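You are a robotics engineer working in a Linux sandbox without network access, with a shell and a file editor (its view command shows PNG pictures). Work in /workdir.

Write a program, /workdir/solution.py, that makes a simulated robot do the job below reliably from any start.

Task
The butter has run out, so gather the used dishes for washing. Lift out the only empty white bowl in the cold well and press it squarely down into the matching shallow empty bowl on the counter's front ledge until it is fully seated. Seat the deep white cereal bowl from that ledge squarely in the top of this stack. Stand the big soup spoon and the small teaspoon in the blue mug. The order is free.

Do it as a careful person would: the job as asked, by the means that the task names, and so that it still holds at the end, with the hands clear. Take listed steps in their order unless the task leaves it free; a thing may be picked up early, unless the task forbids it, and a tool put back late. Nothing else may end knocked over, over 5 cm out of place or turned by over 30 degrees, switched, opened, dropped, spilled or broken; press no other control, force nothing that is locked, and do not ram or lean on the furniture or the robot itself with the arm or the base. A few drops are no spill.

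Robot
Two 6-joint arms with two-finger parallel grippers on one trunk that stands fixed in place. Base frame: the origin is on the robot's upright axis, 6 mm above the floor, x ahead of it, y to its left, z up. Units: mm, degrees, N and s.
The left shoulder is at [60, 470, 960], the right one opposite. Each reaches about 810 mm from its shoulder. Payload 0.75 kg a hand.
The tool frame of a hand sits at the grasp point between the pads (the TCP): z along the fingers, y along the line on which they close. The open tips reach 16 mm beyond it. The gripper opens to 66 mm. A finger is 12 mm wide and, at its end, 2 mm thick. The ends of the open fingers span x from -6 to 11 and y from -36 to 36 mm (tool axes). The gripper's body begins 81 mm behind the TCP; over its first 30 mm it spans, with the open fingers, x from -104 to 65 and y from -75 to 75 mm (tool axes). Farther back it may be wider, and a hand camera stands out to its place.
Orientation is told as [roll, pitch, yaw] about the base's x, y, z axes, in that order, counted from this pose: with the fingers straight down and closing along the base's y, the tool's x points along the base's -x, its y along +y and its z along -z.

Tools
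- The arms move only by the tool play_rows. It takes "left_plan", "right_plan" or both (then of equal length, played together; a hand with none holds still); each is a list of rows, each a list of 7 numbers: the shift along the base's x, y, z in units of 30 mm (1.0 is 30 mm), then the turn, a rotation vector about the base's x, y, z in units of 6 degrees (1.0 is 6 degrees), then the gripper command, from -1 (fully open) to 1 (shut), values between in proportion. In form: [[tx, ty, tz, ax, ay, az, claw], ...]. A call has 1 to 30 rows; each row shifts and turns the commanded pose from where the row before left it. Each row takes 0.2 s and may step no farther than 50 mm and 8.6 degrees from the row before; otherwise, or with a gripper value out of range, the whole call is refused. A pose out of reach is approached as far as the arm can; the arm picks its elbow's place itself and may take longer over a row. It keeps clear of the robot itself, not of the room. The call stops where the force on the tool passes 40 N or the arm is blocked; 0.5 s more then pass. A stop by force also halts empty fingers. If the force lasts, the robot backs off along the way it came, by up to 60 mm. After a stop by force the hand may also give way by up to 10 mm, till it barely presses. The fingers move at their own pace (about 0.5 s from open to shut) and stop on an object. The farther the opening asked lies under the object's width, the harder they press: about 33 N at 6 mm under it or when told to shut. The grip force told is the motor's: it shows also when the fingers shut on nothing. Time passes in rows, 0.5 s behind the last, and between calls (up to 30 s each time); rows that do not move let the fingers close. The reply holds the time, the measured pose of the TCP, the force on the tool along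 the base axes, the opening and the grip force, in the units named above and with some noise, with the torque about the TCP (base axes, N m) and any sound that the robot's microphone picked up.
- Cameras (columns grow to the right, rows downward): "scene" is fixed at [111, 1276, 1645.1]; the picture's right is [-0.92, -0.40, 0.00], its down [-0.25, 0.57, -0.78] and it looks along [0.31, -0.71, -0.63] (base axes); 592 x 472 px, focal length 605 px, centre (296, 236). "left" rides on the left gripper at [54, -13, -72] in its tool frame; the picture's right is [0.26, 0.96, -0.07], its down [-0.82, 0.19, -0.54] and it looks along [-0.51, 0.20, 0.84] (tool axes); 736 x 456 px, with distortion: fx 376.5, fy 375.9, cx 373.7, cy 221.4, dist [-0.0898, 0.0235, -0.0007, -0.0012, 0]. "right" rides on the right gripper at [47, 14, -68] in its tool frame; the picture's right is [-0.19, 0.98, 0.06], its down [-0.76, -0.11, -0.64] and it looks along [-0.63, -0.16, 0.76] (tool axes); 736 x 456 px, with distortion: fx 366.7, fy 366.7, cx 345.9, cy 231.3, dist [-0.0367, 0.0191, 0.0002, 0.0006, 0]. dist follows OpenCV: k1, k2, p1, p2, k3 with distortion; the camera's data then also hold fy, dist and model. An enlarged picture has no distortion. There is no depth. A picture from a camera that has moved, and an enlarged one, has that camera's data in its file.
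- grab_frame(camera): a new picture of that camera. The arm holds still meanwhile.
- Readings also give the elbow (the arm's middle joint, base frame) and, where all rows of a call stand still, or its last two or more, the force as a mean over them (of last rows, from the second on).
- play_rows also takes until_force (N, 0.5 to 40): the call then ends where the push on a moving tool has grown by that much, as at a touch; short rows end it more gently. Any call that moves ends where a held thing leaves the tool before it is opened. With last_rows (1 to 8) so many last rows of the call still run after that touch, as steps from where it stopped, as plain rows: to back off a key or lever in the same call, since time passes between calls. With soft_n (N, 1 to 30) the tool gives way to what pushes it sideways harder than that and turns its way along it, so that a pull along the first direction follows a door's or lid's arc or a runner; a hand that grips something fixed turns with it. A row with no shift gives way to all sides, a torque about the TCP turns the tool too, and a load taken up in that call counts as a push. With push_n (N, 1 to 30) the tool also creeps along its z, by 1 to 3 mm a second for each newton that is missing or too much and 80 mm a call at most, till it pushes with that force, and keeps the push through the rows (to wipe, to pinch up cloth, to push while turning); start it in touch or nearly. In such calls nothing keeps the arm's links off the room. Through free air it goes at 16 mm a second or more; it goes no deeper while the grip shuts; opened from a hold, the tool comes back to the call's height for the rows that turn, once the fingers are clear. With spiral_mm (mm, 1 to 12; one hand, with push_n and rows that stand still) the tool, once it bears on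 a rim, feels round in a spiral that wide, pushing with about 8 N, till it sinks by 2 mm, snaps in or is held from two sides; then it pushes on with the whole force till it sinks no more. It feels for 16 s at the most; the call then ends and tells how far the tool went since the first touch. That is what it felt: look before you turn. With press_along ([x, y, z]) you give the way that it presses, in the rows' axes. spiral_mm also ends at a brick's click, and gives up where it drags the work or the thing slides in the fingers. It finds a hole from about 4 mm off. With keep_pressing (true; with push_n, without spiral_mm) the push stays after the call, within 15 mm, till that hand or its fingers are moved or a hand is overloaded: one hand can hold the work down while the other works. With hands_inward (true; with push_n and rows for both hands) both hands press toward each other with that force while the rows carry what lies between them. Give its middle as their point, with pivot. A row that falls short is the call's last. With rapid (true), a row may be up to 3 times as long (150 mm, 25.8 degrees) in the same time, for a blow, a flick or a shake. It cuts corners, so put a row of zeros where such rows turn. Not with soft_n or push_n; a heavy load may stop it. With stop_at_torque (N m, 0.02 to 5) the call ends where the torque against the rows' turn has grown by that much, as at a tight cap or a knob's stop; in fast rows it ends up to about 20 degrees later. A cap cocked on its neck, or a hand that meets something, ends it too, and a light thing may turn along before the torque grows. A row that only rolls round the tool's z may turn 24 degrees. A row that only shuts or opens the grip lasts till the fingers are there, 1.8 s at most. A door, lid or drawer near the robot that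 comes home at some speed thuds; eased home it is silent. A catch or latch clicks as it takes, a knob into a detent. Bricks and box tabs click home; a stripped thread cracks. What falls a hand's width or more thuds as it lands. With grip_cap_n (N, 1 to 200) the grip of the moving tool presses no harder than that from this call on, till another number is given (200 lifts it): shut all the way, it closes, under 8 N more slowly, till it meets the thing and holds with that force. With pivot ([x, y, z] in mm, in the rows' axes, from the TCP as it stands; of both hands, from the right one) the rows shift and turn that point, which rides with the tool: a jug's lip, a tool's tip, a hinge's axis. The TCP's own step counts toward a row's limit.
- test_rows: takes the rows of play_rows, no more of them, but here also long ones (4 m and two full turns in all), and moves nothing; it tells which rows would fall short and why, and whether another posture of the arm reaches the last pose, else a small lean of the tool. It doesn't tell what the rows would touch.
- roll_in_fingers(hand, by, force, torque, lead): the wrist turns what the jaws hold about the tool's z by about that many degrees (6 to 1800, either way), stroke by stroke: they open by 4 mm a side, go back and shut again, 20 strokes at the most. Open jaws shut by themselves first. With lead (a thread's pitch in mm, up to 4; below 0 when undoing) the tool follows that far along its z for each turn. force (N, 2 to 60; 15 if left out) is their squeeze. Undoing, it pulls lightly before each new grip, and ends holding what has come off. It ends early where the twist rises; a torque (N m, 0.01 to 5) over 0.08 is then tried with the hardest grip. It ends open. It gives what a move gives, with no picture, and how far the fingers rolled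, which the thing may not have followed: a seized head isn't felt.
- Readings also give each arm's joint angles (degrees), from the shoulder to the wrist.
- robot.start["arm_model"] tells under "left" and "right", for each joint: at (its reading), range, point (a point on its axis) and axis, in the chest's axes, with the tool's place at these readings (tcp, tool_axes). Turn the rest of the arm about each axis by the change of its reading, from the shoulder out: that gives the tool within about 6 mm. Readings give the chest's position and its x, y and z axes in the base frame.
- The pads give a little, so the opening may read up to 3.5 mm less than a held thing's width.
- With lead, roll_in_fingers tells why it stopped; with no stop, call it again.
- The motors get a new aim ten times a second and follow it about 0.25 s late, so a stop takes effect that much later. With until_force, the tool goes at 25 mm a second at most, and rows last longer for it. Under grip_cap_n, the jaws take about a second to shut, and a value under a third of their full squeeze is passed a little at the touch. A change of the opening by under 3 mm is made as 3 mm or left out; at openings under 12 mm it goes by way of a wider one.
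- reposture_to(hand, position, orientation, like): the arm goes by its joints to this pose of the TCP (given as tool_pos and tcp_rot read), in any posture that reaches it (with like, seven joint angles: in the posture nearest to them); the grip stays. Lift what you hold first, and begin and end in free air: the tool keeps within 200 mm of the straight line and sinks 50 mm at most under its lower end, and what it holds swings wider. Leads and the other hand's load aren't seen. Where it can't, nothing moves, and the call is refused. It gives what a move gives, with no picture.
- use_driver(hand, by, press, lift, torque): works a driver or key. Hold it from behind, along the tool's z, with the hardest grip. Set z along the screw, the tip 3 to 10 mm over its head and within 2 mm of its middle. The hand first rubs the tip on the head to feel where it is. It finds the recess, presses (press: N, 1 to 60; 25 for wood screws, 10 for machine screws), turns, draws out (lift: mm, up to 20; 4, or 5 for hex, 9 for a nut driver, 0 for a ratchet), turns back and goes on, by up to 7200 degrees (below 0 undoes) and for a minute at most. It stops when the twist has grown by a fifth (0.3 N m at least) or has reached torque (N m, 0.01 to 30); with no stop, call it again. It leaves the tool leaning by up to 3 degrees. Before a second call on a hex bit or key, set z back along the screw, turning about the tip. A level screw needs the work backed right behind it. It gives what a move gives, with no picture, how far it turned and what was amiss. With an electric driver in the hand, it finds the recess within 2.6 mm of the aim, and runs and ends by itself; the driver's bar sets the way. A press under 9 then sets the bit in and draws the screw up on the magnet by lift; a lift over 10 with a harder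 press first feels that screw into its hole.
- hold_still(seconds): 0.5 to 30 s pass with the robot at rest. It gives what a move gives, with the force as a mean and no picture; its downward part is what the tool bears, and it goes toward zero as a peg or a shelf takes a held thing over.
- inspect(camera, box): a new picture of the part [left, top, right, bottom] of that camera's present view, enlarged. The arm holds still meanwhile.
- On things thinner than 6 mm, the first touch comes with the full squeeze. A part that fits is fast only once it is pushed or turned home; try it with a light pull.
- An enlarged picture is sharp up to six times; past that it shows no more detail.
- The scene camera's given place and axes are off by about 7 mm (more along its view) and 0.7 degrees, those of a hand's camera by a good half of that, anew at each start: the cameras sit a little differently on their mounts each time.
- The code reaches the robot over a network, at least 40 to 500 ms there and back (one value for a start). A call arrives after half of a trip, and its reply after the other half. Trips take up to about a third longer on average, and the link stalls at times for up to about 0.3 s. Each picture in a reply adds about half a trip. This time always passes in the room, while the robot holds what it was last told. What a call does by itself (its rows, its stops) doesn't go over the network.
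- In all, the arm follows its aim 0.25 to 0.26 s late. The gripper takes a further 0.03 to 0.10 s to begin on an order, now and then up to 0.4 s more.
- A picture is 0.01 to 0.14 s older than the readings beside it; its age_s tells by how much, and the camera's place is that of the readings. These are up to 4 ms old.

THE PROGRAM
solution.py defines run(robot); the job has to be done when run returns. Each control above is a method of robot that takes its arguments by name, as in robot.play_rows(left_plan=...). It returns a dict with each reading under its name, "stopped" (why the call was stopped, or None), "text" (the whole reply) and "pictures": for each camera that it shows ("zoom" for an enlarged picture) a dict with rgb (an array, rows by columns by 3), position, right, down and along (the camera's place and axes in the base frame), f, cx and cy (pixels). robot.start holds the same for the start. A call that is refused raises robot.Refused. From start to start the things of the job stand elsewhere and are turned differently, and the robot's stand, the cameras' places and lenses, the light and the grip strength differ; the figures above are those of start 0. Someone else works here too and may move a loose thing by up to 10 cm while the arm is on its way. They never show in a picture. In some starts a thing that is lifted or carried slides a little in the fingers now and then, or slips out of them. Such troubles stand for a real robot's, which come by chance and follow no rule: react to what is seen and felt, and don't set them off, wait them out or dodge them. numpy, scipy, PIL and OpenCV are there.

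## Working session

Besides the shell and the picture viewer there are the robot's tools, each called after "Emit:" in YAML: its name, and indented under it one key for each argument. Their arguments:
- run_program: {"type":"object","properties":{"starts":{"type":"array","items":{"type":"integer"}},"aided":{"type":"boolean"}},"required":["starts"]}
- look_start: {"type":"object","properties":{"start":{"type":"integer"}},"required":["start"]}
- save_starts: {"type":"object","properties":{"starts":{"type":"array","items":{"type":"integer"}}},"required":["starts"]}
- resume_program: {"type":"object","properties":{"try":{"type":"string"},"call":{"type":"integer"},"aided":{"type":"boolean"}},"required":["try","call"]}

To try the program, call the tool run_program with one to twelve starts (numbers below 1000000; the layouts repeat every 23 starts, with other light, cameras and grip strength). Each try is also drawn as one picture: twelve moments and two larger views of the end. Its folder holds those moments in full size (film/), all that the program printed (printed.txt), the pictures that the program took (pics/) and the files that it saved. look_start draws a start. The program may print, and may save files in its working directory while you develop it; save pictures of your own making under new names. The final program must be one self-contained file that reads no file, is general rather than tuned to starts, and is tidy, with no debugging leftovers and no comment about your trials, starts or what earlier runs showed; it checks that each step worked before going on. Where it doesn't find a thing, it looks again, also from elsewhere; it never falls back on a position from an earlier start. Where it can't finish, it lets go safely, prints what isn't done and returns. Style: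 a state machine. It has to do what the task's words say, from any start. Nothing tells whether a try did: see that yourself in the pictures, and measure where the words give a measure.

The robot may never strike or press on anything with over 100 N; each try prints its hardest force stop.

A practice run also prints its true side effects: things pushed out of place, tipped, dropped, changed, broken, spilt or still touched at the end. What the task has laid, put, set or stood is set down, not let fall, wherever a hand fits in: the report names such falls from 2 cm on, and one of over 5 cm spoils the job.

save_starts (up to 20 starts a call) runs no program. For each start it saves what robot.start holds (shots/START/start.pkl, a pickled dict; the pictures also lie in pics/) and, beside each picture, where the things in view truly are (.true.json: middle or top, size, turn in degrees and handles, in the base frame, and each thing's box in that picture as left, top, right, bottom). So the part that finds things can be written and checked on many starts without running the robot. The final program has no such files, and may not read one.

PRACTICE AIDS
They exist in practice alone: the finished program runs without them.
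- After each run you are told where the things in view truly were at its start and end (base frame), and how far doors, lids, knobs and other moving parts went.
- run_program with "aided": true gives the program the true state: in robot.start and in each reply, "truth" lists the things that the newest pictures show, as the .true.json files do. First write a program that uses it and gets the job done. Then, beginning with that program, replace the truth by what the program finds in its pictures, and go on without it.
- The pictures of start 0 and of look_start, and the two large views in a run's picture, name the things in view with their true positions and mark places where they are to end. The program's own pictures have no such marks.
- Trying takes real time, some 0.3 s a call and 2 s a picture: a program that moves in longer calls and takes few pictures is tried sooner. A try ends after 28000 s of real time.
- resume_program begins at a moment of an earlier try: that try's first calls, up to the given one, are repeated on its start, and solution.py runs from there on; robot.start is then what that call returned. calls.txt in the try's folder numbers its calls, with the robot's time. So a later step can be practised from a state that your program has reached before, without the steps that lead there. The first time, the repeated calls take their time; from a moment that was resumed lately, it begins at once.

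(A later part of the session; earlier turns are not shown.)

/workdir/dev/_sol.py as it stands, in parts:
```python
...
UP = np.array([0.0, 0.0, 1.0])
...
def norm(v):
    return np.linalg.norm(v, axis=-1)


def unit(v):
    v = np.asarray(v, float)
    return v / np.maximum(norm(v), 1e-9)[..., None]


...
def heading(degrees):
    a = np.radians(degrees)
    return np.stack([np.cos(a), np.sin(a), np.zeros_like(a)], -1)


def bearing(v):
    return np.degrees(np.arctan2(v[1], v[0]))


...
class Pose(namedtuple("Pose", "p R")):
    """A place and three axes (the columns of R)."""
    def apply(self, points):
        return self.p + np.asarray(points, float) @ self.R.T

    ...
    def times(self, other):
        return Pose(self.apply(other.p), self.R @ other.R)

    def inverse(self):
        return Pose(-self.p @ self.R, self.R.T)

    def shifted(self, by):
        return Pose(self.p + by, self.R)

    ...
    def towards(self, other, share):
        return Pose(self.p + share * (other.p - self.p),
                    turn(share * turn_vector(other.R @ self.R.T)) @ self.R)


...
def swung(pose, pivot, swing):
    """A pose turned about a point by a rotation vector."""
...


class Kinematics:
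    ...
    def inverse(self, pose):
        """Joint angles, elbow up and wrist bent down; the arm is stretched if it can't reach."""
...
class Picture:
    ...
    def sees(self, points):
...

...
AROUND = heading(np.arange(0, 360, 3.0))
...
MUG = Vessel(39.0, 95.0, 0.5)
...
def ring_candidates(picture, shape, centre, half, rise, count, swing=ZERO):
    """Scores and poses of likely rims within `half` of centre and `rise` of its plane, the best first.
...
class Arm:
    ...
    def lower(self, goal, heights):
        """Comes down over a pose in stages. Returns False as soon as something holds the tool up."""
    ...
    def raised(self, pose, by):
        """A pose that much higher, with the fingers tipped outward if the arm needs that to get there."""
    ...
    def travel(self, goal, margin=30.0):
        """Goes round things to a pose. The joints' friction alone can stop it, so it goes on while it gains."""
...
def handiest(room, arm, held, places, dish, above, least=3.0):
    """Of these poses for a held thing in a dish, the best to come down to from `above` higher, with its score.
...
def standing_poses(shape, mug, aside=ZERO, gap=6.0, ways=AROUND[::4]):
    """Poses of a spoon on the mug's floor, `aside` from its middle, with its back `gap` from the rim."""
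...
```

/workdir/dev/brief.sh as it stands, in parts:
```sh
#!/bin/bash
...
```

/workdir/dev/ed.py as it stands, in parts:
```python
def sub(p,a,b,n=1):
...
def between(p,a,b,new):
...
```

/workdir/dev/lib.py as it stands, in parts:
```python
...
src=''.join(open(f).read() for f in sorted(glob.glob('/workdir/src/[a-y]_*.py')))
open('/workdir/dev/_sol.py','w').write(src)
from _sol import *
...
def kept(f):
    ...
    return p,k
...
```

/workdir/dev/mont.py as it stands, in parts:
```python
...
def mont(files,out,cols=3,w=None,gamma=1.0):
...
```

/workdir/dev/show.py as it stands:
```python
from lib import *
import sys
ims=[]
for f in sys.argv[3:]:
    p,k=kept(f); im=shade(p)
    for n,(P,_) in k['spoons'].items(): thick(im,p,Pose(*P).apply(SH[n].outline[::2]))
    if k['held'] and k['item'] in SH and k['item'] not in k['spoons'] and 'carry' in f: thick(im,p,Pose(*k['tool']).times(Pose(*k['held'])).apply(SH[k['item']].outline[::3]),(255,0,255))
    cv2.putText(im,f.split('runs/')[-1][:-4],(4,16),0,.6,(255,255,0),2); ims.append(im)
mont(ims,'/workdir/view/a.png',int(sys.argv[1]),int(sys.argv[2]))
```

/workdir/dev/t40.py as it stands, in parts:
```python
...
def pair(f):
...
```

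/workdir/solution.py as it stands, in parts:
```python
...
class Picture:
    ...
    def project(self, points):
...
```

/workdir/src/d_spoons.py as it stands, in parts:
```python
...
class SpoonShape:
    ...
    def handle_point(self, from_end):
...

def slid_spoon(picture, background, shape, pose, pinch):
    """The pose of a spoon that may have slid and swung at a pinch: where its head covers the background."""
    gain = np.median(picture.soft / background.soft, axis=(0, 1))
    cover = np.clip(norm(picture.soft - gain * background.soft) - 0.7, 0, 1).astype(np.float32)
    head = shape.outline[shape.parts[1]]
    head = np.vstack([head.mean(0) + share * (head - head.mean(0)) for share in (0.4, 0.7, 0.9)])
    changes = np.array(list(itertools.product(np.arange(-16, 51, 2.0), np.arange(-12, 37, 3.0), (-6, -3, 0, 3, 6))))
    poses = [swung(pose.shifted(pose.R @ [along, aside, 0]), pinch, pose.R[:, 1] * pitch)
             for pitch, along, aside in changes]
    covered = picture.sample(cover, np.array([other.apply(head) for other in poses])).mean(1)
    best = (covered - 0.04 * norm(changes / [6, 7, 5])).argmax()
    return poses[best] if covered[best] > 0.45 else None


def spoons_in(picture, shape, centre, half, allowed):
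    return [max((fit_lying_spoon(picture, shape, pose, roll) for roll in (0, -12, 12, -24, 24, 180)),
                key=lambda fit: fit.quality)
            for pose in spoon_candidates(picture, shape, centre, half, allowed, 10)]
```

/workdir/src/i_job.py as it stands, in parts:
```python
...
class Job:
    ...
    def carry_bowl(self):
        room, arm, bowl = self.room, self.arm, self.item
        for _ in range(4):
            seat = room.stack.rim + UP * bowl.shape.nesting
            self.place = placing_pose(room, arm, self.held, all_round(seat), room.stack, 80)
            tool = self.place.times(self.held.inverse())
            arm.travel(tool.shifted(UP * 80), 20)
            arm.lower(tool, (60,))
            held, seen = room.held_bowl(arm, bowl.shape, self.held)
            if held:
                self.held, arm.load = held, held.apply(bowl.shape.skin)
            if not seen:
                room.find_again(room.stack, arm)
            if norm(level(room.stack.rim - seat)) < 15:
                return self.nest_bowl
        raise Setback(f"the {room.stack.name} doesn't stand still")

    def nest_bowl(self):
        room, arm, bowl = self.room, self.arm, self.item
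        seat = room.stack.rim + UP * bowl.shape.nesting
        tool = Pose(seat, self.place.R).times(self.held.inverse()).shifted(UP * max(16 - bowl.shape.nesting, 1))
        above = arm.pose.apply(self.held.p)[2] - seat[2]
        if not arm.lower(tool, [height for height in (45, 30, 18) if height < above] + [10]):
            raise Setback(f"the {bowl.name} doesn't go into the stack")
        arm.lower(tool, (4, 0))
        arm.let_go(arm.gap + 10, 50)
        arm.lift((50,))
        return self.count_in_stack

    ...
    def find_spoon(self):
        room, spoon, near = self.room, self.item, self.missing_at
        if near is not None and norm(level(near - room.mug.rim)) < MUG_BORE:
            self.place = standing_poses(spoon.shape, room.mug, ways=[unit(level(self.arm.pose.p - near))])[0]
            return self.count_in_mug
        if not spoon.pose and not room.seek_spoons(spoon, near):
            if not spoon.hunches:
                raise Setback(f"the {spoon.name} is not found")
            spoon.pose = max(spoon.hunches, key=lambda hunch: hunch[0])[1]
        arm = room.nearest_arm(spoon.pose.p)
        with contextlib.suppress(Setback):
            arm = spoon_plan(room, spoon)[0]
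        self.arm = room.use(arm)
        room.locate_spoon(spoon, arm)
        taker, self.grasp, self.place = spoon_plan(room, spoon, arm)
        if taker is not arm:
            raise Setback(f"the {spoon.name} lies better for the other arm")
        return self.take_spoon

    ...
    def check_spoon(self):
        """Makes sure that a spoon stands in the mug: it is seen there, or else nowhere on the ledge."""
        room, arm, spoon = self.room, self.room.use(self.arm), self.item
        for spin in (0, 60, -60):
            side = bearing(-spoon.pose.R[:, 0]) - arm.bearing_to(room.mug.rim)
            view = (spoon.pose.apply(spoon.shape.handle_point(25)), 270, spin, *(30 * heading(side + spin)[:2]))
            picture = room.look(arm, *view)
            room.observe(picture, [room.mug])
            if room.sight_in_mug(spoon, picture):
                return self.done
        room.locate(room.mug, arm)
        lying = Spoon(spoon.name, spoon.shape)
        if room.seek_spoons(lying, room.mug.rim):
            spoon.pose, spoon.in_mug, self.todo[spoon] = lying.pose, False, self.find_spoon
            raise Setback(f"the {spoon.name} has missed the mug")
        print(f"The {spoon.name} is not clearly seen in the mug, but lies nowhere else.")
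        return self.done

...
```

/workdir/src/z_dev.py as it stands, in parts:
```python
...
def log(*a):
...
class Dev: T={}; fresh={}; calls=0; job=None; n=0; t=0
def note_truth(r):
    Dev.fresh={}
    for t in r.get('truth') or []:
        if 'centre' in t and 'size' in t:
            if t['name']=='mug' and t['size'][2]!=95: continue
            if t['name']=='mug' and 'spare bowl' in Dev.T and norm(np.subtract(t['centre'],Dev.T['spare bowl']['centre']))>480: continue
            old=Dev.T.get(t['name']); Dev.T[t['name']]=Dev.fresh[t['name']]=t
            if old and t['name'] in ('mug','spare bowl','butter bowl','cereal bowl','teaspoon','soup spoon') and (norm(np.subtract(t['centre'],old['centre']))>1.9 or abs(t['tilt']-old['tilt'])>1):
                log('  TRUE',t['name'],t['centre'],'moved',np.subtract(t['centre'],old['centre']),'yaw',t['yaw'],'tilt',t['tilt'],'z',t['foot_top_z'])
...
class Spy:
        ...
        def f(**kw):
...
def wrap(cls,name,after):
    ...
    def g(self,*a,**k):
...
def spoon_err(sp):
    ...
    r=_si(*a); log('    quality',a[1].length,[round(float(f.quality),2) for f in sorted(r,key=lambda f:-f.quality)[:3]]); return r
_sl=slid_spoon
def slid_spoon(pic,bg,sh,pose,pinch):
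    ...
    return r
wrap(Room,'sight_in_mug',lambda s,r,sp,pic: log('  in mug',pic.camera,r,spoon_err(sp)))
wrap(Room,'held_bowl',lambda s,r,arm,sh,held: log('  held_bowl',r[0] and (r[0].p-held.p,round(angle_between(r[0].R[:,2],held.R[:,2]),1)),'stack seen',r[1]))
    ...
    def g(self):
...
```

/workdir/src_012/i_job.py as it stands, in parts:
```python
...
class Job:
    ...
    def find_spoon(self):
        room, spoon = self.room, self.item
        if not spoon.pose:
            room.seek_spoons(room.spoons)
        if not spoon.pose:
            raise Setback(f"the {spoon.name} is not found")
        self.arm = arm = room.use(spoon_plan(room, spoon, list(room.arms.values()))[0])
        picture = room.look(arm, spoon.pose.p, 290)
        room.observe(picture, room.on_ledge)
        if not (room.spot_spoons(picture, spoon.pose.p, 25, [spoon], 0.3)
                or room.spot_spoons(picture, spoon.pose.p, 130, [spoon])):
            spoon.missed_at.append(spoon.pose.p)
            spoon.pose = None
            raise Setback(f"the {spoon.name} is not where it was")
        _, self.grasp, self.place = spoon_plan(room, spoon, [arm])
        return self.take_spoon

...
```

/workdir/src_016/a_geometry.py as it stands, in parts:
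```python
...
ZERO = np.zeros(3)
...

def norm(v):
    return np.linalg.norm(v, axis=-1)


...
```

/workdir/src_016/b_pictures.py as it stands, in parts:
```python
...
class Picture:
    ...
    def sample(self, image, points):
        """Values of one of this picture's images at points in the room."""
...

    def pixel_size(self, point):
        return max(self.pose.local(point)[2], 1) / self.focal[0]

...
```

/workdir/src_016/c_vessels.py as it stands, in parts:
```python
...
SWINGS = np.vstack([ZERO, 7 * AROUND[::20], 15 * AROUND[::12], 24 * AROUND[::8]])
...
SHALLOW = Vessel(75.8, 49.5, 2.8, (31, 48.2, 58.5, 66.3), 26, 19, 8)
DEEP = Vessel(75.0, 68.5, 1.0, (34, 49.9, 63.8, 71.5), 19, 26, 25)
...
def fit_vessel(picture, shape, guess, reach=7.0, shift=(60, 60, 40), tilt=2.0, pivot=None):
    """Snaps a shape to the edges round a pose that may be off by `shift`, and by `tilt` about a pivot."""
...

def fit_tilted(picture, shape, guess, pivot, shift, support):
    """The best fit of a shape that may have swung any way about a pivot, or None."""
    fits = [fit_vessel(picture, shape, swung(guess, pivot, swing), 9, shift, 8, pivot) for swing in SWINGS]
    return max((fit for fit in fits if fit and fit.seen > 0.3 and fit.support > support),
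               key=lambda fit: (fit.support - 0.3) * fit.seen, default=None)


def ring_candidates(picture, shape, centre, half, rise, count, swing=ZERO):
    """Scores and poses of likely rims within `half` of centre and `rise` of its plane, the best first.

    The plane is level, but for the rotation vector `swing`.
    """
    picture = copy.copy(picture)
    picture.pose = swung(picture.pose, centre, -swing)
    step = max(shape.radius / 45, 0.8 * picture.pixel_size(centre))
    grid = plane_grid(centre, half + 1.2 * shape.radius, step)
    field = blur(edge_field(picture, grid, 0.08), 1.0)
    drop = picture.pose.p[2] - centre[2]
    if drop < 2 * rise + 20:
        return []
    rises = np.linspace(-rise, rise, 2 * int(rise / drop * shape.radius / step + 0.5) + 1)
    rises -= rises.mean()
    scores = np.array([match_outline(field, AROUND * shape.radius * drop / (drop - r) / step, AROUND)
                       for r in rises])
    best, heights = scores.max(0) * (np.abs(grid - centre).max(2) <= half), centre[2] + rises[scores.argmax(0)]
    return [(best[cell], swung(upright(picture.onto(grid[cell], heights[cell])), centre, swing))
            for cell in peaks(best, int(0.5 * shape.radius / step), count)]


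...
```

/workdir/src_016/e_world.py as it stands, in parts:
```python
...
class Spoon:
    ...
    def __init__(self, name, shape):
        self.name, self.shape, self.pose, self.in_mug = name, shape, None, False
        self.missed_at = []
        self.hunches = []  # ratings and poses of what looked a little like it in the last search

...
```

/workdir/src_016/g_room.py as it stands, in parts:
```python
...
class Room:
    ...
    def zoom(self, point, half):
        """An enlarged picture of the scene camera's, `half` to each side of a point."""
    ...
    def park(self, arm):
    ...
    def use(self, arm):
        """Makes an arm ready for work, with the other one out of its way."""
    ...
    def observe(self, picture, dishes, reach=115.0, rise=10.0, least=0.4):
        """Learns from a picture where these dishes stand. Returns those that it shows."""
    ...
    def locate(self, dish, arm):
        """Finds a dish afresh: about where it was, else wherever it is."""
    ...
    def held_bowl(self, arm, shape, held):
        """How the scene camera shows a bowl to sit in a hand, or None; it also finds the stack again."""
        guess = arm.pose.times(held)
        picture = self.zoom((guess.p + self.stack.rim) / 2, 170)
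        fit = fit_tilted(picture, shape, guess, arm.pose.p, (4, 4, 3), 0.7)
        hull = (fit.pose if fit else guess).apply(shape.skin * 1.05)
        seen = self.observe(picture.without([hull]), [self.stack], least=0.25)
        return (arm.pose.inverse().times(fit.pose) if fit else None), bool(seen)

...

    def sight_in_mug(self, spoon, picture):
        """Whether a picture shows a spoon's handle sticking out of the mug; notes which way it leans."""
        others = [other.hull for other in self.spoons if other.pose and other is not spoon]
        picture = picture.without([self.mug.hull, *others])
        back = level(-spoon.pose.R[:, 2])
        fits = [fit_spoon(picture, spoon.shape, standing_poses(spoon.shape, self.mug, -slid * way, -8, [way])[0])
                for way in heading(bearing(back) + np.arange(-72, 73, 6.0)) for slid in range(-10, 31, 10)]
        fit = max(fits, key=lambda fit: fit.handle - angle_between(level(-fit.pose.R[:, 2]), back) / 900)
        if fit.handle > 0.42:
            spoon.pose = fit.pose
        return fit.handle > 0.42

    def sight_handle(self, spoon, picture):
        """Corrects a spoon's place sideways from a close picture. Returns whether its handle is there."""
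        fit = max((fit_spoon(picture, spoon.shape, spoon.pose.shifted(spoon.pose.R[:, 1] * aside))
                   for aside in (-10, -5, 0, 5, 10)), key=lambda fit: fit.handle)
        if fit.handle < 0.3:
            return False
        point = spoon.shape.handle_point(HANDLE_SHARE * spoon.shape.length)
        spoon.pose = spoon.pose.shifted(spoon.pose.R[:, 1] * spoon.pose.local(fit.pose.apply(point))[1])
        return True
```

```bash
cd /workdir && python - <<'E'
import sys; sys.path.insert(0,'/workdir/dev')
from ed import *
sub('b_pictures.py','''    def pixel_size(self, point):''','''    def changes_since(self, earlier):
        """How surely each pixel differs, from 0 to 1, from an earlier enlargement by the same fixed camera."""
        now, then = (np.vstack([np.column_stack([np.diag(p.focal), p.middle]), UP]) @ p.told.R.T
                     for p in (self, earlier))
        before = cv2.warpPerspective(earlier.soft, now @ np.linalg.inv(then), self.size.tolist(),
                                     borderMode=cv2.BORDER_REPLICATE)
        change = norm(self.soft - before * np.median(self.soft / before, axis=(0, 1)))
        return np.clip(change - np.median(change) - 0.4, 0, 1) * self.free * earlier.free.mean().round()

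    def pixel_size(self, point):''')
sub('b_pictures.py',' * self.free * earlier.free.mean().round()',' * self.free')
between('d_spoons.py','def slid_spoon','    head = shape.outline','''def slid_spoon(picture, backdrop, shape, pose, pinch):
    """The pose of a spoon that may have slid and swung at a pinch: where its head covers the backdrop."""
    cover = picture.changes_since(backdrop)
''')
sub('d_spoons.py','def spoons_in(picture','''def risen_handle(picture, backdrop, shape, poses):
    """Of these poses of a spoon in the mug, the one whose handle covers a strip of the backdrop, or None."""
    cover = picture.changes_since(backdrop)
    spine = np.array([shape.handle_point(k) for k in np.linspace(3, shape.length - 85, 16)])
    spine = np.vstack([spine, spine[0] - np.outer([9, 13, 17], [1, 0, 0])])

    def rating(pose):
        across = unit(np.cross(pose.R[:, 0], pose.p - picture.pose.p))
        strips = picture.sample(cover, pose.apply(spine) + np.outer([-11, 11, -2, -1, 0, 1, 2], across)[:, None])
        on = strips[2:].max(0) - strips[:2].mean(0)
        return on[:16].mean() - 0.2 * on[16:].mean()

    best = max(poses, key=rating)
    return best if rating(best) > 0.4 else None


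def spoons_in(picture''')
between('g_room.py','    def sight_in_mug','    def sight_handle','''    def mug_picture(self):
        """The mug and what stands in it, with no arm and no arm's shadow near."""
        for arm in self.arms.values():
            self.park(arm)
        return self.zoom(self.mug.rim + UP * 10, 140)

    def sight_in_mug(self, spoon):
        """Whether a spoon's handle is seen to stick out of the mug; notes which way it leans."""
        picture = self.mug_picture()
        if not self.observe(picture, [self.mug]):
            return False
        poses = [standing_poses(spoon.shape, self.mug, -slid * way, gap, [way])[0]
                 for way in heading(bearing(-spoon.pose.R[:, 2]) + np.arange(-120, 121, 3.0))
                 for slid in range(-10, 31, 5) for gap in (-8, -2)]
        pose = risen_handle(picture, spoon.backdrop, spoon.shape, poses)
        spoon.pose = pose or spoon.pose
        return bool(pose)

''')
between('g_room.py','        fit = fit_tilted(picture, shape, guess, arm.pose.p','        hull = (fit','''        fit = best_fit(fit_tilted(picture, shape, guess.shifted(slid), arm.pose.p + slid / 2, (4, 4, 3), 0.7)
                       for slid in np.outer([0, 10, 20], arm.pose.R[:, 2]))
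''')
between('c_vessels.py','def fit_tilted','def ring_candidates','''def best_fit(fits):
    return max(filter(None, fits), key=lambda fit: (fit.support - 0.3) * fit.seen, default=None)


def fit_tilted(picture, shape, guess, pivot, shift, support):
    """The best fit of a shape that may have swung any way about a pivot, or None."""
    fits = [fit_vessel(picture, shape, swung(guess, pivot, swing), 9, shift, 8, pivot) for swing in SWINGS]
    return best_fit(fit for fit in fits if fit and fit.seen > 0.3 and fit.support > support)


''')
sub('e_world.py','''        self.missed_at = []
''','''        self.backdrop = None  # a picture of the mug without it
        self.missed_at = []
''')
sub('i_job.py','''        room, spoon, near = self.room, self.item, self.missing_at
''','''        room, spoon, near = self.room, self.item, self.missing_at
        spoon.backdrop = spoon.backdrop or room.mug_picture()
''')
between('i_job.py','        room, arm, spoon = self.room, self.room.use(self.arm), self.item','        lying = ','''        room, spoon = self.room, self.item
        if room.sight_in_mug(spoon):
            return self.done
        room.locate(room.mug, room.use(self.arm))
''')
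sub('i_job.py','background','backdrop',0)
sub('i_job.py','''            arm.travel(tool.shifted(UP * 80), 20)
            arm.lower(tool, (60,))''','''            arm.travel(arm.raised(tool, 110), 20)
            arm.lower(tool, (80, 62))''')
sub('i_job.py','''        tool = Pose(seat, self.place.R).times(self.held.inverse()).shifted(UP * max(16 - bowl.shape.nesting, 1))
''','''        hanging = Pose(seat, arm.pose.R @ self.held.R)
        places = (hanging.towards(Pose(seat, self.place.R), share) for share in (1, 0.7, 0.4))
        place = next((p for p in places if handiest(room, arm, self.held, [p], room.stack, 20, 0)[1]), hanging)
        tool = place.times(self.held.inverse()).shifted(UP * max(16 - bowl.shape.nesting, 1))
''')
sub('z_dev.py',"wrap(Room,'sight_in_mug',lambda s,r,sp,pic: log('  in mug',pic.camera,r,spoon_err(sp)))","wrap(Room,'sight_in_mug',lambda s,r,sp: log('  in mug',r,spoon_err(sp)))")
sub('z_dev.py',"""            if t['name']=='mug' and 'spare bowl' in Dev.T and norm(np.subtract(t['centre'],Dev.T['spare bowl']['centre']))>480: continue""",
"""            if t['name']=='mug' and 'cereal bowl' in Dev.T and norm(np.subtract(t['centre'],Dev.T.get('spare bowl',Dev.T['cereal bowl'])['centre']))>(480 if 'spare bowl' in Dev.T else 680): continue""")
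E
cd dev; cat > t42.py <<'E'
from lib import *
import glob
from multiprocessing import Pool
def one(f):
    p,k=kept(f); n=k['item']; sh=DEEP if 'cereal' in n else SHALLOW
    tool=Pose(*k['tool']); g=tool.times(Pose(*k['held'])); t=k['T'][n]; s=f[8:25]+f" {n[:3]} {t['tilt']}"
    for slid in np.outer([0,10,20],tool.R[:,2]):
        fit=fit_tilted(p,sh,g.shifted(slid),tool.p+slid/2,(4,4,3),.7)
        s+=' | '+(f"{(fit.support-.3)*fit.seen:.2f} {fit.pose.tilt:.0f} {(fit.pose.apply([0,0,-sh.height/2])-t['centre']).round()}" if fit else '-')
    return s
with Pool(2) as P: print('\n'.join(P.map(one,sorted(glob.glob('../runs/01[67]_*/k*carry_bowl_s.pkl')))))
E
OMP_NUM_THREADS=1 python t42.py
```

```text
016_start1/k036_c but 4 | 0.29 4 [-0. -6.  7.] | 0.30 4 [-0.  0.  0.] | -
016_start1/k080_c cer 1 | 0.49 2 [-0. -4.  5.] | 0.42 2 [ 0.  2. -1.] | 0.23 24 [-6.  6. 14.]
016_start10/k039_ but 2 | 0.54 2 [2. 3. 5.] | 0.54 2 [-0. -1.  2.] | 0.50 2 [-3. -5. -2.]
016_start10/k074_ cer 2 | 0.48 1 [3. 1. 4.] | 0.44 2 [-1. -5. -1.] | 0.36 4 [ -5. -10.  -7.]
016_start20/k060_ but 4 | 0.45 4 [-10.  -4.  -1.] | - | -
016_start20/k111_ cer 1 | 0.44 0 [-8. -5.  1.] | - | -
017_start40/k036_ but 2 | 0.48 2 [-1. -1.  8.] | - | -
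017_start40/k126_ cer 3 | 0.46 4 [-1. -1. 10.] | 0.42 4 [-5.  2.  5.] | -
017_start41/k037_ but 4 | 0.50 4 [-3. -2. -3.] | 0.40 4 [-6. -5. -9.] | -
017_start41/k084_ cer 25 | - | 0.46 26 [2. 3. 5.] | 0.61 25 [-3. -1. -2.]
017_start42/k065_ but 13 | 0.45 13 [ 1. -4. -6.] | 0.42 13 [ -0.  -6. -10.] | -
017_start42/k131_ cer 1 | 0.54 1 [ 1. -2. -4.] | 0.37 2 [ -2.  -7. -12.] | -
017_start43/k045_ but 1 | 0.52 1 [-10.  -3.   3.] | 0.42 4 [-17.  -7. -10.] | -
017_start43/k080_ cer 3 | 0.47 4 [-8. -3.  4.] | 0.46 4 [-12.  -5.  -4.] | 0.37 7 [-12.  -8.  -9.]
017_start44/k036_ but 2 | 0.54 2 [ 3. -5. -3.] | 0.50 1 [ 1. -9. -7.] | -
017_start44/k088_ cer 1 | 0.57 1 [ 5. -3. -1.] | 0.54 1 [ 2. -6. -5.] | -
017_start45/k037_ but 4 | 0.51 4 [ 8. -0.  2.] | 0.48 2 [ 3. -1. -2.] | -
017_start45/k072_ cer 4 | 0.58 4 [ 8. -0.  3.] | - | -
```

```bash
cd /workdir && python - <<'E'
import sys; sys.path.insert(0,'/workdir/dev')
from ed import *
between('c_vessels.py','def best_fit','def ring_candidates','''def fit_tilted(picture, shape, guess, pivot, shift, support, slides=(ZERO,)):
    """The best fit of a shape that may have swung any way about a pivot, and slid, or None."""
    rated = []
    for slide, swing in itertools.product(slides, SWINGS):
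        hinge = pivot + slide / 2
        fit = fit_vessel(picture, shape, swung(guess.shifted(slide), hinge, swing), 9, shift, 8, hinge)
        if fit and fit.seen > 0.3 and fit.support > support:
            rated.append(((fit.support - 0.3) * fit.seen - norm(slide) / 250, fit))
    return top_rated(rated)


''')
sub('a_geometry.py','def norm(v):','''def top_rated(pairs):
    """Of pairs of a rating and a thing, the thing with the highest rating, or None."""
    return max(pairs, key=lambda pair: pair[0], default=(0, None))[1]


def norm(v):''')
between('g_room.py','        fit = best_fit(','        hull = (fit','''        slides = np.outer([0, 10, 20], arm.pose.R[:, 2])
        fit = fit_tilted(picture, shape, guess, arm.pose.p, (4, 4, 3), 0.7, slides)
''')
sub('i_job.py','max(spoon.hunches, key=lambda hunch: hunch[0])[1]','top_rated(spoon.hunches)')
sub('z_dev.py',"_sl=slid_spoon","""_rh=risen_handle
def risen_handle(pic,bg,sh,poses):
    r=_rh(pic,bg,sh,poses); im=np.repeat((pic.changes_since(bg)*255).astype(np.uint8)[...,None],3,2)
    if r:
        for u in pic.project(r.apply([sh.handle_point(k) for k in range(0,int(sh.length-85),6)])): cv2.circle(im,np.rint(u).astype(int).tolist(),1,(0,0,255),-1)
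    cv2.imwrite(f'risen{Dev.calls}.png',np.hstack([pic.rgb[...,::-1].astype(np.uint8),im])); return r
_sl=slid_spoon""")
E
./build.sh; python -c "import solution"; python -m pyflakes solution.py 2>&1 | head
```

```text
2064 solution.py
python3.13: No module named pyflakes
```

Emit:
run_program:
  starts: [46,47,48,49,50]
  aided: true

```text
start 46: the program ran to its end; ended at 350 s after 211 calls; force stops 0; side effects: none; picture: runs/018_start46/film.png
truly, at the start (base frame, mm): butter bowl middle [557.0, 789.0, 785.0], turned -49.0 degrees; spare bowl top [418.0, 620.0, 900.0], turned -54.0 degrees; cereal bowl middle [319.0, 795.0, 928.0], turned 67.0 degrees; butter bowl top [557.0, 789.0, 766.0], turned -49.0 degrees; soup spoon middle [385.0, 460.0, 903.0], turned 122.0 degrees; teaspoon middle [684.0, 271.0, 901.0], turned 113.0 degrees; mug middle [523.0, 513.0, 941.0], turned -17.0 degrees; spare bowl middle [418.0, 620.0, 919.0], turned -54.0 degrees; fridge switch middle [425.0, 352.0, 786.0], turned to 10.0 degrees (shut -10.0, open 10.0)
truly, at the end (base frame, mm): butter bowl middle [415.0, 625.0, 930.0], turned -22.0 degrees; spare bowl top [415.0, 623.0, 900.0], turned -50.0 degrees; cereal bowl middle [415.0, 624.0, 945.0], turned -67.0 degrees; butter bowl top [415.0, 626.0, 911.0], turned -22.0 degrees; soup spoon middle [526.0, 509.0, 973.0], turned 156.0 degrees; mug top [506.0, 520.0, 901.0], turned -18.0 degrees; teaspoon middle [523.0, 521.0, 961.0], turned -128.0 degrees; spare bowl middle [415.0, 623.0, 919.0], turned -50.0 degrees; mug middle [523.0, 515.0, 941.0], turned -18.0 degrees
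truly, parts that move: fridge switch turns from -10 (shut) to 10 (open) degrees: 10 at the start, 10 to 10 on the way, 10 at the end; kitchen scale tare button slides from 0 (shut) to 2 (open) mm: -0 at the start, -0 to -0 on the way, -0 at the end; fridge thermostat turns from -75 (shut) to 75 (open) degrees: -25 at the start, -25 to -25 on the way, -25 at the end; cold well thermostat turns from -75 (shut) to 75 (open) degrees: -25 at the start, -25 to -25 on the way, -25 at the end
All done.

start 47: the program ran to its end; ended at 305 s after 183 calls; force stops 0; side effects: none; picture: runs/018_start47/film.png
truly, at the start (base frame, mm): butter bowl middle [605.0, -306.0, 783.0], turned -96.0 degrees; spare bowl top [375.0, -329.0, 899.0], turned -101.0 degrees; cereal bowl middle [416.0, -141.0, 927.0], turned -106.0 degrees; butter bowl top [605.0, -306.0, 765.0], turned -96.0 degrees; soup spoon middle [343.0, -773.0, 902.0], turned -156.0 degrees; mug top [394.0, -615.0, 900.0], turned 66.0 degrees; teaspoon middle [287.0, -593.0, 900.0], turned -133.0 degrees; side plate middle [429.0, 376.0, 933.0], turned -100.0 degrees; spare bowl middle [375.0, -329.0, 917.0], turned -101.0 degrees; side plate middle [429.0, 376.0, 927.0], turned -105.0 degrees; side plate middle [429.0, 376.0, 921.0], turned -93.0 degrees; side plate middle [429.0, 376.0, 915.0], turned -93.0 degrees; side plate middle [429.0, 377.0, 909.0], turned -99.0 degrees; side plate middle [429.0, 376.0, 903.0], turned -113.0 degrees; mug middle [402.0, -599.0, 940.0], turned 66.0 degrees; fridge switch middle [217.0, -528.0, 785.0], turned to 10.0 degrees (shut -10.0, open 10.0)
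truly, at the end (base frame, mm): butter bowl middle [371.0, -324.0, 926.0], turned -40.0 degrees; spare bowl top [371.0, -324.0, 899.0], turned -100.0 degrees; cereal bowl middle [372.0, -324.0, 941.0], turned -115.0 degrees; butter bowl top [371.0, -324.0, 907.0], turned -40.0 degrees; soup spoon middle [421.0, -593.0, 981.0], turned -156.0 degrees; mug top [394.0, -615.0, 900.0], turned 66.0 degrees; teaspoon middle [392.0, -640.0, 966.0], turned 92.0 degrees; side plate middle [429.0, 376.0, 933.0], turned -100.0 degrees; side plate middle [429.0, 376.0, 927.0], turned -105.0 degrees; mug middle [401.0, -598.0, 940.0], turned 66.0 degrees; side plate middle [429.0, 376.0, 921.0], turned -93.0 degrees; side plate middle [429.0, 376.0, 915.0], turned -93.0 degrees; spare bowl middle [371.0, -324.0, 917.0], turned -100.0 degrees; side plate middle [429.0, 377.0, 909.0], turned -99.0 degrees; side plate middle [429.0, 376.0, 903.0], turned -113.0 degrees; fridge thermostat middle [202.0, -612.0, 783.0], turned to -25.0 degrees (shut -75.0, open 75.0)
truly, parts that move: fridge switch turns from -10 (shut) to 10 (open) degrees: 10 at the start, 10 to 10 on the way, 10 at the end; plate cupboard drawer slides from 0 (shut) to 475 (open) mm: 0 at the start, 0 to 0 on the way, 0 at the end; cold well thermostat turns from -75 (shut) to 75 (open) degrees: -25 at the start, -25 to -25 on the way, -25 at the end; fridge thermostat turns from -75 (shut) to 75 (open) degrees: -25 at the start, -25 to -25 on the way, -25 at the end; kitchen scale tare button slides from 0 (shut) to 2 (open) mm: -0 at the start, -0 to -0 on the way, -0 at the end
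All done.

start 48: the program ran to its end; ended at 404 s after 216 calls; force stops 7, the hardest at 40 N; side effects: none; picture: runs/018_start48/film.png
truly, at the start (base frame, mm): butter bowl middle [655.0, -315.0, 790.0], turned -93.0 degrees; spare bowl top [472.0, -336.0, 905.0], turned -93.0 degrees; cereal bowl middle [481.0, -138.0, 933.0], turned -172.0 degrees; butter bowl top [655.0, -315.0, 771.0], turned -93.0 degrees; soup spoon middle [311.0, -552.0, 909.0], turned -60.0 degrees; mug top [468.0, -629.0, 906.0], turned 93.0 degrees; teaspoon middle [307.0, -750.0, 907.0], turned -141.0 degrees; spare bowl middle [472.0, -336.0, 924.0], turned -93.0 degrees; side plate middle [490.0, 377.0, 940.0], turned -101.0 degrees; side plate middle [490.0, 378.0, 934.0], turned -106.0 degrees; side plate middle [490.0, 378.0, 928.0], turned -95.0 degrees; side plate middle [490.0, 378.0, 922.0], turned -94.0 degrees; side plate middle [491.0, 378.0, 916.0], turned -100.0 degrees; side plate middle [490.0, 378.0, 909.0], turned -114.0 degrees; mug middle [467.0, -611.0, 947.0], turned 93.0 degrees; fridge switch middle [257.0, -522.0, 792.0], turned to 10.0 degrees (shut -10.0, open 10.0)
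truly, at the end (base frame, mm): butter bowl middle [470.0, -334.0, 933.0], turned -30.0 degrees; spare bowl top [470.0, -334.0, 905.0], turned -90.0 degrees; cereal bowl middle [470.0, -334.0, 948.0], turned -169.0 degrees; butter bowl top [470.0, -334.0, 914.0], turned -30.0 degrees; soup spoon middle [471.0, -656.0, 981.0], turned 97.0 degrees; mug top [468.0, -629.0, 906.0], turned 93.0 degrees; teaspoon middle [464.0, -655.0, 973.0], turned 86.0 degrees; side plate middle [490.0, 377.0, 940.0], turned -101.0 degrees; side plate middle [490.0, 378.0, 934.0], turned -106.0 degrees; side plate middle [490.0, 378.0, 928.0], turned -95.0 degrees; mug middle [467.0, -611.0, 947.0], turned 93.0 degrees; side plate middle [490.0, 378.0, 922.0], turned -94.0 degrees; spare bowl middle [470.0, -334.0, 924.0], turned -90.0 degrees; side plate middle [491.0, 378.0, 916.0], turned -100.0 degrees; side plate middle [490.0, 378.0, 909.0], turned -114.0 degrees; fridge switch middle [257.0, -522.0, 792.0], turned to 10.0 degrees (shut -10.0, open 10.0)
truly, parts that move: fridge switch turns from -10 (shut) to 10 (open) degrees: 10 at the start, 10 to 10 on the way, 10 at the end; kitchen scale tare button slides from 0 (shut) to 2 (open) mm: -0 at the start, -0 to -0 on the way, -0 at the end; fridge thermostat turns from -75 (shut) to 75 (open) degrees: -25 at the start, -25 to -25 on the way, -25 at the end
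The soup spoon is not clearly seen in the mug, but lies nowhere else.
All done.

start 49: the program ran to its end; ended at 346 s after 200 calls; force stops 0; side effects: none; picture: runs/018_start49/film.png
truly, at the start (base frame, mm): butter bowl middle [616.0, 367.0, 781.0], turned -91.0 degrees; spare bowl top [364.0, 311.0, 896.0], turned 88.0 degrees; cereal bowl middle [436.0, 526.0, 924.0], turned 100.0 degrees; butter bowl top [616.0, 367.0, 762.0], turned -91.0 degrees; soup spoon middle [331.0, -108.0, 900.0], turned 135.0 degrees; mug top [459.0, 137.0, 897.0], turned -104.0 degrees; teaspoon middle [331.0, 143.0, 897.0], turned -155.0 degrees; spare bowl middle [364.0, 311.0, 915.0], turned 88.0 degrees; mug middle [455.0, 119.0, 938.0], turned -104.0 degrees; glass cupboard drawer middle [476.0, -500.0, 770.0], slid to 0.0 (shut 0.0, open 475.0); kitchen scale tare button middle [664.0, -440.0, 909.0], slid to -0.0 (shut 0.0, open 2.0); foil lid middle [582.0, 246.0, 816.0], its own corners [[561.0, 264.0, 809.0], [568.0, 219.0, 806.0], [603.0, 227.0, 822.0], [594.0, 270.0, 825.0]], 100% lying open; mug middle [605.0, -716.0, 938.0], turned -108.0 degrees; cream cheese portion middle [585.0, 247.0, 808.0], turned -78.0 degrees; foil lid middle [584.0, 216.0, 822.0], its own corners [[560.0, 214.0, 807.0], [576.0, 198.0, 846.0], [609.0, 218.0, 837.0], [592.0, 232.0, 800.0]], 64% lying open
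truly, at the end (base frame, mm): butter bowl middle [364.0, 316.0, 924.0], turned -89.0 degrees; spare bowl top [364.0, 316.0, 896.0], turned 91.0 degrees; cereal bowl middle [364.0, 316.0, 939.0], turned 6.0 degrees; butter bowl top [364.0, 316.0, 905.0], turned -89.0 degrees; soup spoon middle [476.0, 153.0, 970.0], turned -141.0 degrees; teaspoon middle [472.0, 148.0, 958.0], turned 172.0 degrees; spare bowl middle [364.0, 316.0, 915.0], turned 91.0 degrees; glass cupboard drawer middle [476.0, -500.0, 770.0], slid to 0.0 (shut 0.0, open 475.0); mug middle [457.0, 119.0, 938.0], turned -101.0 degrees; kitchen scale tare button middle [664.0, -440.0, 909.0], slid to -0.0 (shut 0.0, open 2.0)
truly, parts that move: glass cupboard drawer slides from 0 (shut) to 475 (open) mm: 0 at the start, 0 to 0 on the way, 0 at the end; kitchen scale tare button slides from 0 (shut) to 2 (open) mm: -0 at the start, -0 to -0 on the way, -0 at the end; fridge thermostat turns from -75 (shut) to 75 (open) degrees: -25 at the start, -25 to -25 on the way, -25 at the end
All done.

start 50: the program ran to its end; ended at 341 s after 204 calls; force stops 13, the hardest at 40 N; side effects: none; picture: runs/018_start50/film.png
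truly, at the start (base frame, mm): butter bowl middle [715.0, 315.0, 800.0], turned -91.0 degrees; spare bowl top [500.0, 294.0, 915.0], turned -97.0 degrees; cereal bowl middle [518.0, 474.0, 943.0], turned 100.0 degrees; butter bowl top [715.0, 315.0, 781.0], turned -91.0 degrees; soup spoon middle [368.0, 107.0, 919.0], turned 78.0 degrees; teaspoon middle [543.0, -170.0, 917.0], turned 108.0 degrees; spare bowl middle [500.0, 294.0, 934.0], turned -97.0 degrees; mug middle [525.0, 80.0, 957.0], turned 82.0 degrees; fridge switch middle [318.0, 93.0, 802.0], turned to 10.0 degrees (shut -10.0, open 10.0); cold well thermostat middle [343.0, 527.0, 800.0], turned to -25.0 degrees (shut -75.0, open 75.0); glass cupboard drawer middle [486.0, -531.0, 789.0], slid to 0.0 (shut 0.0, open 475.0); fridge thermostat middle [304.0, 9.0, 800.0], turned to -25.0 degrees (shut -75.0, open 75.0)
truly, at the end (base frame, mm): butter bowl middle [493.0, 296.0, 943.0], turned -36.0 degrees; spare bowl top [493.0, 296.0, 915.0], turned -96.0 degrees; cereal bowl middle [493.0, 296.0, 958.0], turned 114.0 degrees; butter bowl top [493.0, 296.0, 924.0], turned -36.0 degrees; soup spoon middle [528.0, 38.0, 989.0], turned 110.0 degrees; mug top [523.0, 62.0, 916.0], turned 82.0 degrees; teaspoon middle [552.0, 63.0, 985.0], turned -147.0 degrees; spare bowl middle [493.0, 296.0, 934.0], turned -96.0 degrees; glass cupboard drawer middle [486.0, -531.0, 789.0], slid to 0.0 (shut 0.0, open 475.0)
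truly, parts that move: fridge switch turns from -10 (shut) to 10 (open) degrees: 10 at the start, 10 to 10 on the way, 10 at the end; cold well thermostat turns from -75 (shut) to 75 (open) degrees: -25 at the start, -25 to -25 on the way, -25 at the end; glass cupboard drawer slides from 0 (shut) to 475 (open) mm: 0 at the start, 0 to 0 on the way, 0 at the end; fridge thermostat turns from -75 (shut) to 75 (open) degrees: -25 at the start, -25 to -25 on the way, -25 at the end; cooling switch turns from -10 (shut) to 10 (open) degrees: 10 at the start, 10 to 10 on the way, 10 at the end; kitchen scale tare button slides from 0 (shut) to 2 (open) mm: -0 at the start, -0 to -0 on the way, -0 at the end
All done.
```

```bash
cd /workdir && dev/brief.sh 018_start46 | cut -c1-700; for s in 47 48 49 50; do grep -h -e "in mug" -e " slid" runs/018_start$s/log.txt | tr '\n' ';' | sed -E 's/ +/ /g'; echo; done; cd dev; python -c "
from lib import *
import glob
mont([cv2.imread(f)[...,::-1].copy() for f in sorted(glob.glob('../runs/018_*/risen*.png'))],'/workdir/view/a.png',3,520)"
```

```text
== 018_start46

 GRASP left 28 clear 25 [513.2 846.9 805.6] turns [5.2 4.4] ; eased -4.1 [3.4 3. 5.4]; gap 6.1 ;  [-6.9 -6.7 0.9] tilt 0.2 4; held_bowl (([5.8, 3.5, 0.8]), (3.7)) ; base moved [-2. 3. 0.] yaw -50.0 tilt 0; top tilt [-13.2 -1.8] true 13; eased -0.8 [ 6.3 1.9 12. ]; top tilt [ 2.9 -0.3] true 3; pressed 18 at 2.9; top tilt [ 2.8 -0. ] true 3;
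 GRASP left 33 clear 39 [371.2 846.7 955.2] turns [ 0. -0.] ; eased -6.8 [20.6 26. 3.7];  [-7.7 -0.2 -2.1] tilt 0.3 2; held_bowl (([5.7, 2.2, 0.6]), (0.8)) ; top tilt [ 0.7 -2.4] true 2; pressed 18 at 4.7; top tilt [ 0.4 -2.2] true 2;
 GRASP left 30 clear 34 [683.5 279.9 914.8] turns [-0. -0.] relay [589.3 317.3 896.7]; gap 4.8 ;
 GRASP left 46 clear 83 [600.4 293.9 912.7] turns [-0. 0.] ; gap 6.4 ; slid [-2.9 0. -3.2] 81 true 79 10; TRUE mug [523.0, 515.0, 941.0] moved [0. 2. 0.] yaw -18.0 tilt 0; in mug True teaspoon err [-14.8 -8.8 -14.4] yaw 68.0;
 GRASP left 61 clear 40 [409.2 426.1 912.8] turns [-0. 0.] ; gap 8.6 ; slid [ 0. 0. -0.] 84 true 84 4; in mug True soup spoon err [-19.3 -4. -10.2] yaw 9.0;
 slid [-3.1 -3. -6.4] 82 true 81 -1; in mug True teaspoon err [ 1.9 0.4 -4.2] yaw -5.0; slid [ 9.2 3. -4.4] 85 true 87 -4; in mug True soup spoon err [4.8 5.7 2.8] yaw 12.0;
 slid [-0. -0. -0.] 78 true 78 5; in mug True teaspoon err [-8.5 1.1 -5.8] yaw -4.0; slid [ 0.1 0. -4.2] 77 true 75 7; in mug False soup spoon err [-14.4 -0.1 9.2] yaw -1.0;
 slid [-5.9 0. -3. ] 80 true 79 6; in mug True teaspoon err [ -6.4 3.3 -11.9] yaw 9.0; slid [2.7 0. 4.2] 74 true 75 7; in mug True soup spoon err [-4.6 10.7 -2. ] yaw -18.0;
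 slid [ 6.1 -6. -3.5] 80 true 78 -2; in mug True teaspoon err [-4.9 2.5 -7.7] yaw -6.0; slid [-2.8 3. -4.2] 82 true 80 7; in mug True soup spoon err [-3.3 -5.4 -1.9] yaw -2.0;
```

View /workdir/view/a.png

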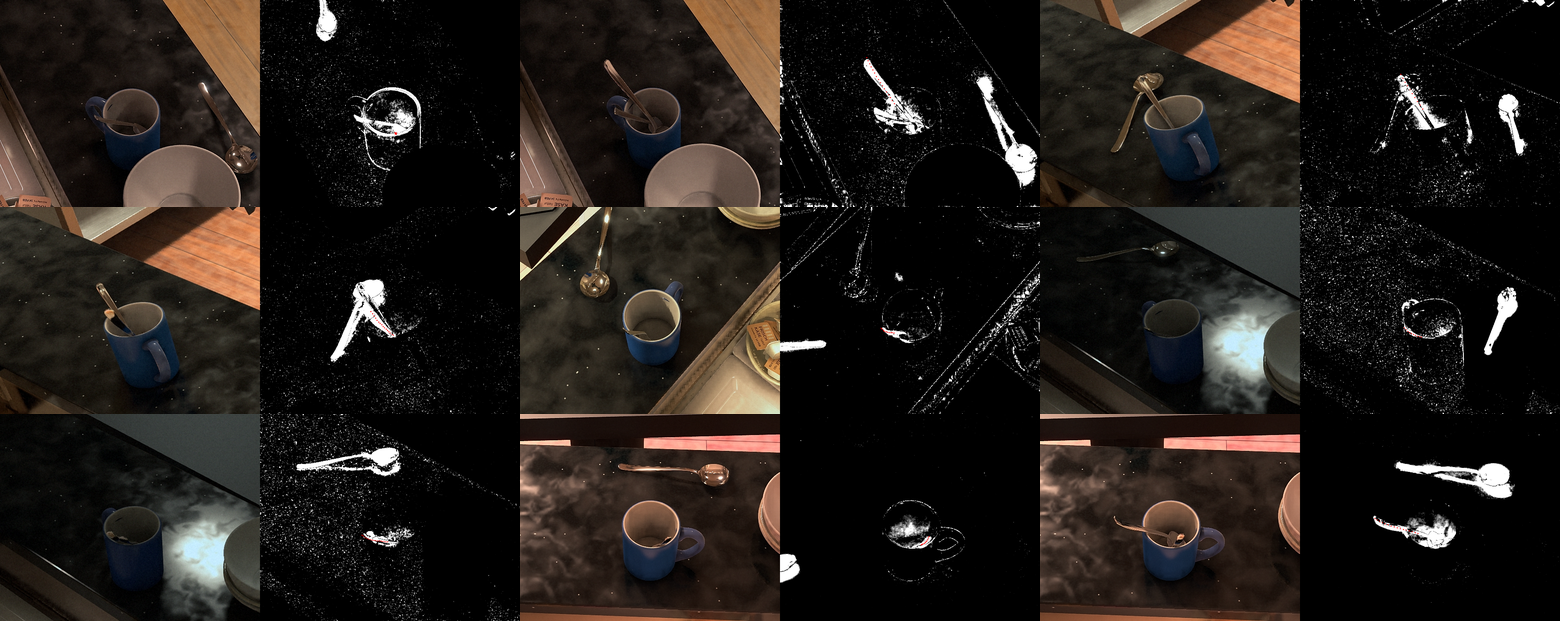

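```bash
cd /workdir && for d in runs/01[2-8]_*; do grep -e "top tilt" -e "eased" -e pressed -e "STATE square" $d/log.txt | awk -v d=$d '/STATE square/{s=$3; n=0} /top tilt/{ if(e){print d,s,prev,"|",e,"|",$0; e=""}; prev=$0; n=1} /eased/{if(n==1)e=$2} /pressed/{n=2; getline}' ; done | sed -E 's/ +/ /g; s/top tilt//g; s#runs/##'; grep -A6 "STATE check_spoon soup" runs/018_start48/log.txt | cut -c1-150; cd dev; python show.py 2 500 $(ls ../runs/018_start48/*check_spoon_s* | sed -n 2p)
```

```text
014_start10 butter  [-1.5 -7. ] true 7 | 0.4 |  [0. 0.2] true 0
014_start11 butter  [ 7.5 -6.3] true 10 | 0.5 |  [1.1 0.1] true 0
014_start14 butter  [ 4.2 -1.4] true 5 | -0.6 |  [-0.2 0. ] true 0
014_start7 butter  [ 7.6 -13.8] true 8 | 0.3 |  [-1.2 -0. ] true 0
014_start8 butter  [4.9 2. ] true 6 | -0.6 |  [-0.3 -0.4] true 0
015_start10 butter  [-3.1 -1.8] true 3 | 0.4 |  [ 0.3 -0.1] true 0
015_start15 butter  [ 4. -2.] true 4 | -0.1 |  [ 1.5 -0.3] true 1
015_start17 butter  [ 1.9 -2.5] true 3 | -0.5 |  [ 0.2 -0.1] true 0
015_start21 butter  [ 4.1 -2. ] true 4 | 0.4 |  [ 1.4 -0.5] true 1
016_start20 butter  [ 2.5 -4.7] true 5 | 0.1 |  [ 0.5 -0.6] true 1
017_start40 butter  [ 2.2 -3.7] true 5 | -0.6 |  [0.7 0.4] true 2
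017_start40 butter  [ 2.2 -2. ] true 0 | 0.3 |  [ 2.3 -2.2] true 0
017_start42 butter  [11. 4.6] true 13 | -0.3 |  [0.4 0.4] true 0
017_start44 butter  [ 3.6 -1.2] true 4 | -0.4 |  [-0.2 0.2] true 0
018_start46 butter  [-13.2 -1.8] true 13 | -0.8 |  [ 2.9 -0.3] true 3
018_start48 butter  [ 4.1 -1.8] true 5 | -0.1 |  [ 2.3 -1.1] true 2
018_start50 butter  [ 4.4 -1.7] true 4 | -1.4 |  [0.2 0.2] true 0
STATE check_spoon soup spoon call 183 t 295.8 cpu 24
     play 184 r 17  at [ 300.4 -470.4 1163.7] err [ 0.5 -0.2  3.7] [-0.2  0.6 -0.3] F [11.7  1.9  9. ] bend 78 gap 24.5 
  TRUE soup spoon [471.0, -656.0, 981.0] moved [  1.  -4. -72.] yaw 97.0 tilt 59 z [900.0, 1063.0]
  in mug False soup spoon err [-14.4  -0.1   9.2] yaw -1.0
     play 186 r 9  at [ 424.9 -620.7 1180.2] err [-1.1  0.3  0.7] [-0.1  0.2  0.1] F [-15.6  10.2 -16.6] bend 43 gap 66.0 
    sight right blue mug 0.79 1.00 [ 0.5  0.5 -2.4] [0.8 1.1]
     play 188 r 4  at [ 410.7 -606.4 1144.9] err [ 1.8 -2.9 -0.9] [-0.1 -0.3 -0.3] F [16.4 -9.9 12.7] bend 54 gap 66.0 
```

View /workdir/view/a.png

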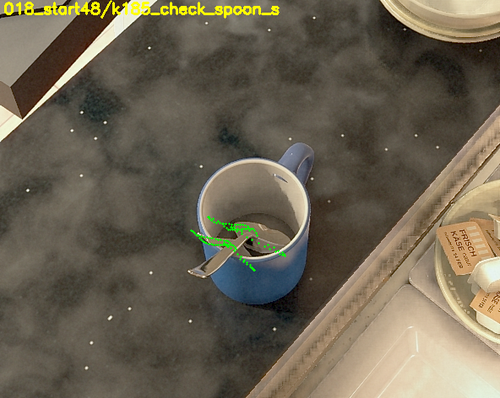

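```bash
cd /workdir/dev && cat > t43.py <<'E'
from lib import *
import glob
from multiprocessing import Pool
def one(f):
    p,k=kept(f); rim=k['rims'].get('blue mug')
    if rim is None or p.sees(rim+AROUND*39).mean()<.4: return
    good,bad=[],[]
    for score,pose in ring_candidates(p,MUG,rim,115,10,3):
        fit=fit_vessel(p,MUG,pose,shift=(60,60,10),tilt=2)
        if fit and fit.seen>.4: (good if norm(np.cross(fit.pose.p-rim,unit(rim-p.pose.p)))<6 else bad).append((round(fit.support,2),round(float(score/fit.seen),2)))
    return f[8:],good[0] if good else (0,0),max(bad,key=sum,default=(0,0))
fs=[f for pat in ('carry_spoon','stand_spoon','check_spoon','find_spoon') for f in glob.glob(f'../runs/01[2-8]_*/k*{pat}_s.pkl')]
with Pool(2) as P: R=[r for r in P.map(one,fs) if r]
print(len(R))
for r in sorted(R,key=lambda r:r[1][0])[:12]: print(r[0],*r[1],'|',*r[2])
print()
for r in sorted(R,key=lambda r:-sum(r[2]))[:8]: print(r[0],*r[1],'|',*r[2])
E
OMP_NUM_THREADS=1 python t43.py; grep -h "sight scene.*bowl" ../runs/01[2-8]_*/log.txt | awk '{print $3,$5}' | sort -k2 -n | awk '{c[$1]++; if(c[$1]<=8) printf "%s %s; ",$1,$2}'
```

```text
304
012_start9/k265_find_spoon_s.pkl 0 0 | 0.37 0.21
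012_start9/k240_find_spoon_s.pkl 0 0 | 0.37 0.21
012_start9/k215_find_spoon_s.pkl 0 0 | 0.38 0.21
012_start9/k173_find_spoon_s.pkl 0 0 | 0.42 0.18
012_start9/k172_find_spoon_s.pkl 0 0 | 0.44 0.18
012_start9/k264_find_spoon_s.pkl 0 0 | 0.34 0.21
012_start9/k239_find_spoon_s.pkl 0 0 | 0.38 0.2
012_start9/k214_find_spoon_s.pkl 0 0 | 0.34 0.21
012_start9/k290_find_spoon_s.pkl 0 0 | 0.38 0.17
012_start9/k289_find_spoon_s.pkl 0 0 | 0.37 0.21
013_start9/k204_stand_spoon_s.pkl 0.56 0.63 | 0.46 0.22
018_start48/k175_stand_spoon_s.pkl 0.6 0.59 | 0.46 0.26

017_start40/k256_check_spoon_s.pkl 0.73 0.69 | 0.68 0.41
018_start50/k124_find_spoon_s.pkl 0.86 0.71 | 0.63 0.38
012_start22/k198_check_spoon_s.pkl 0.77 0.62 | 0.52 0.38
012_start4/k180_find_spoon_s.pkl 0.8 0.6 | 0.63 0.27
012_start4/k159_check_spoon_s.pkl 0.82 0.61 | 0.6 0.28
018_start50/k123_find_spoon_s.pkl 0.86 0.72 | 0.59 0.29
018_start48/k194_check_spoon_s.pkl 0.81 0.68 | 0.43 0.43
013_start2/k115_carry_spoon_s.pkl 0.75 0.58 | 0.56 0.29
butter 0.66; butter 0.67; butter 0.71; butter 0.71; cereal 0.71; butter 0.72; butter 0.72; butter 0.72; shallow 0.72; shallow 0.72; cereal 0.73; cereal 0.73; cereal 0.73; butter 0.74; cereal 0.74; cereal 0.75; cereal 0.75; cereal 0.75; shallow 0.77; shallow 0.82; shallow 0.83; shallow 0.86; shallow 0.93; shallow 0.93; 
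```

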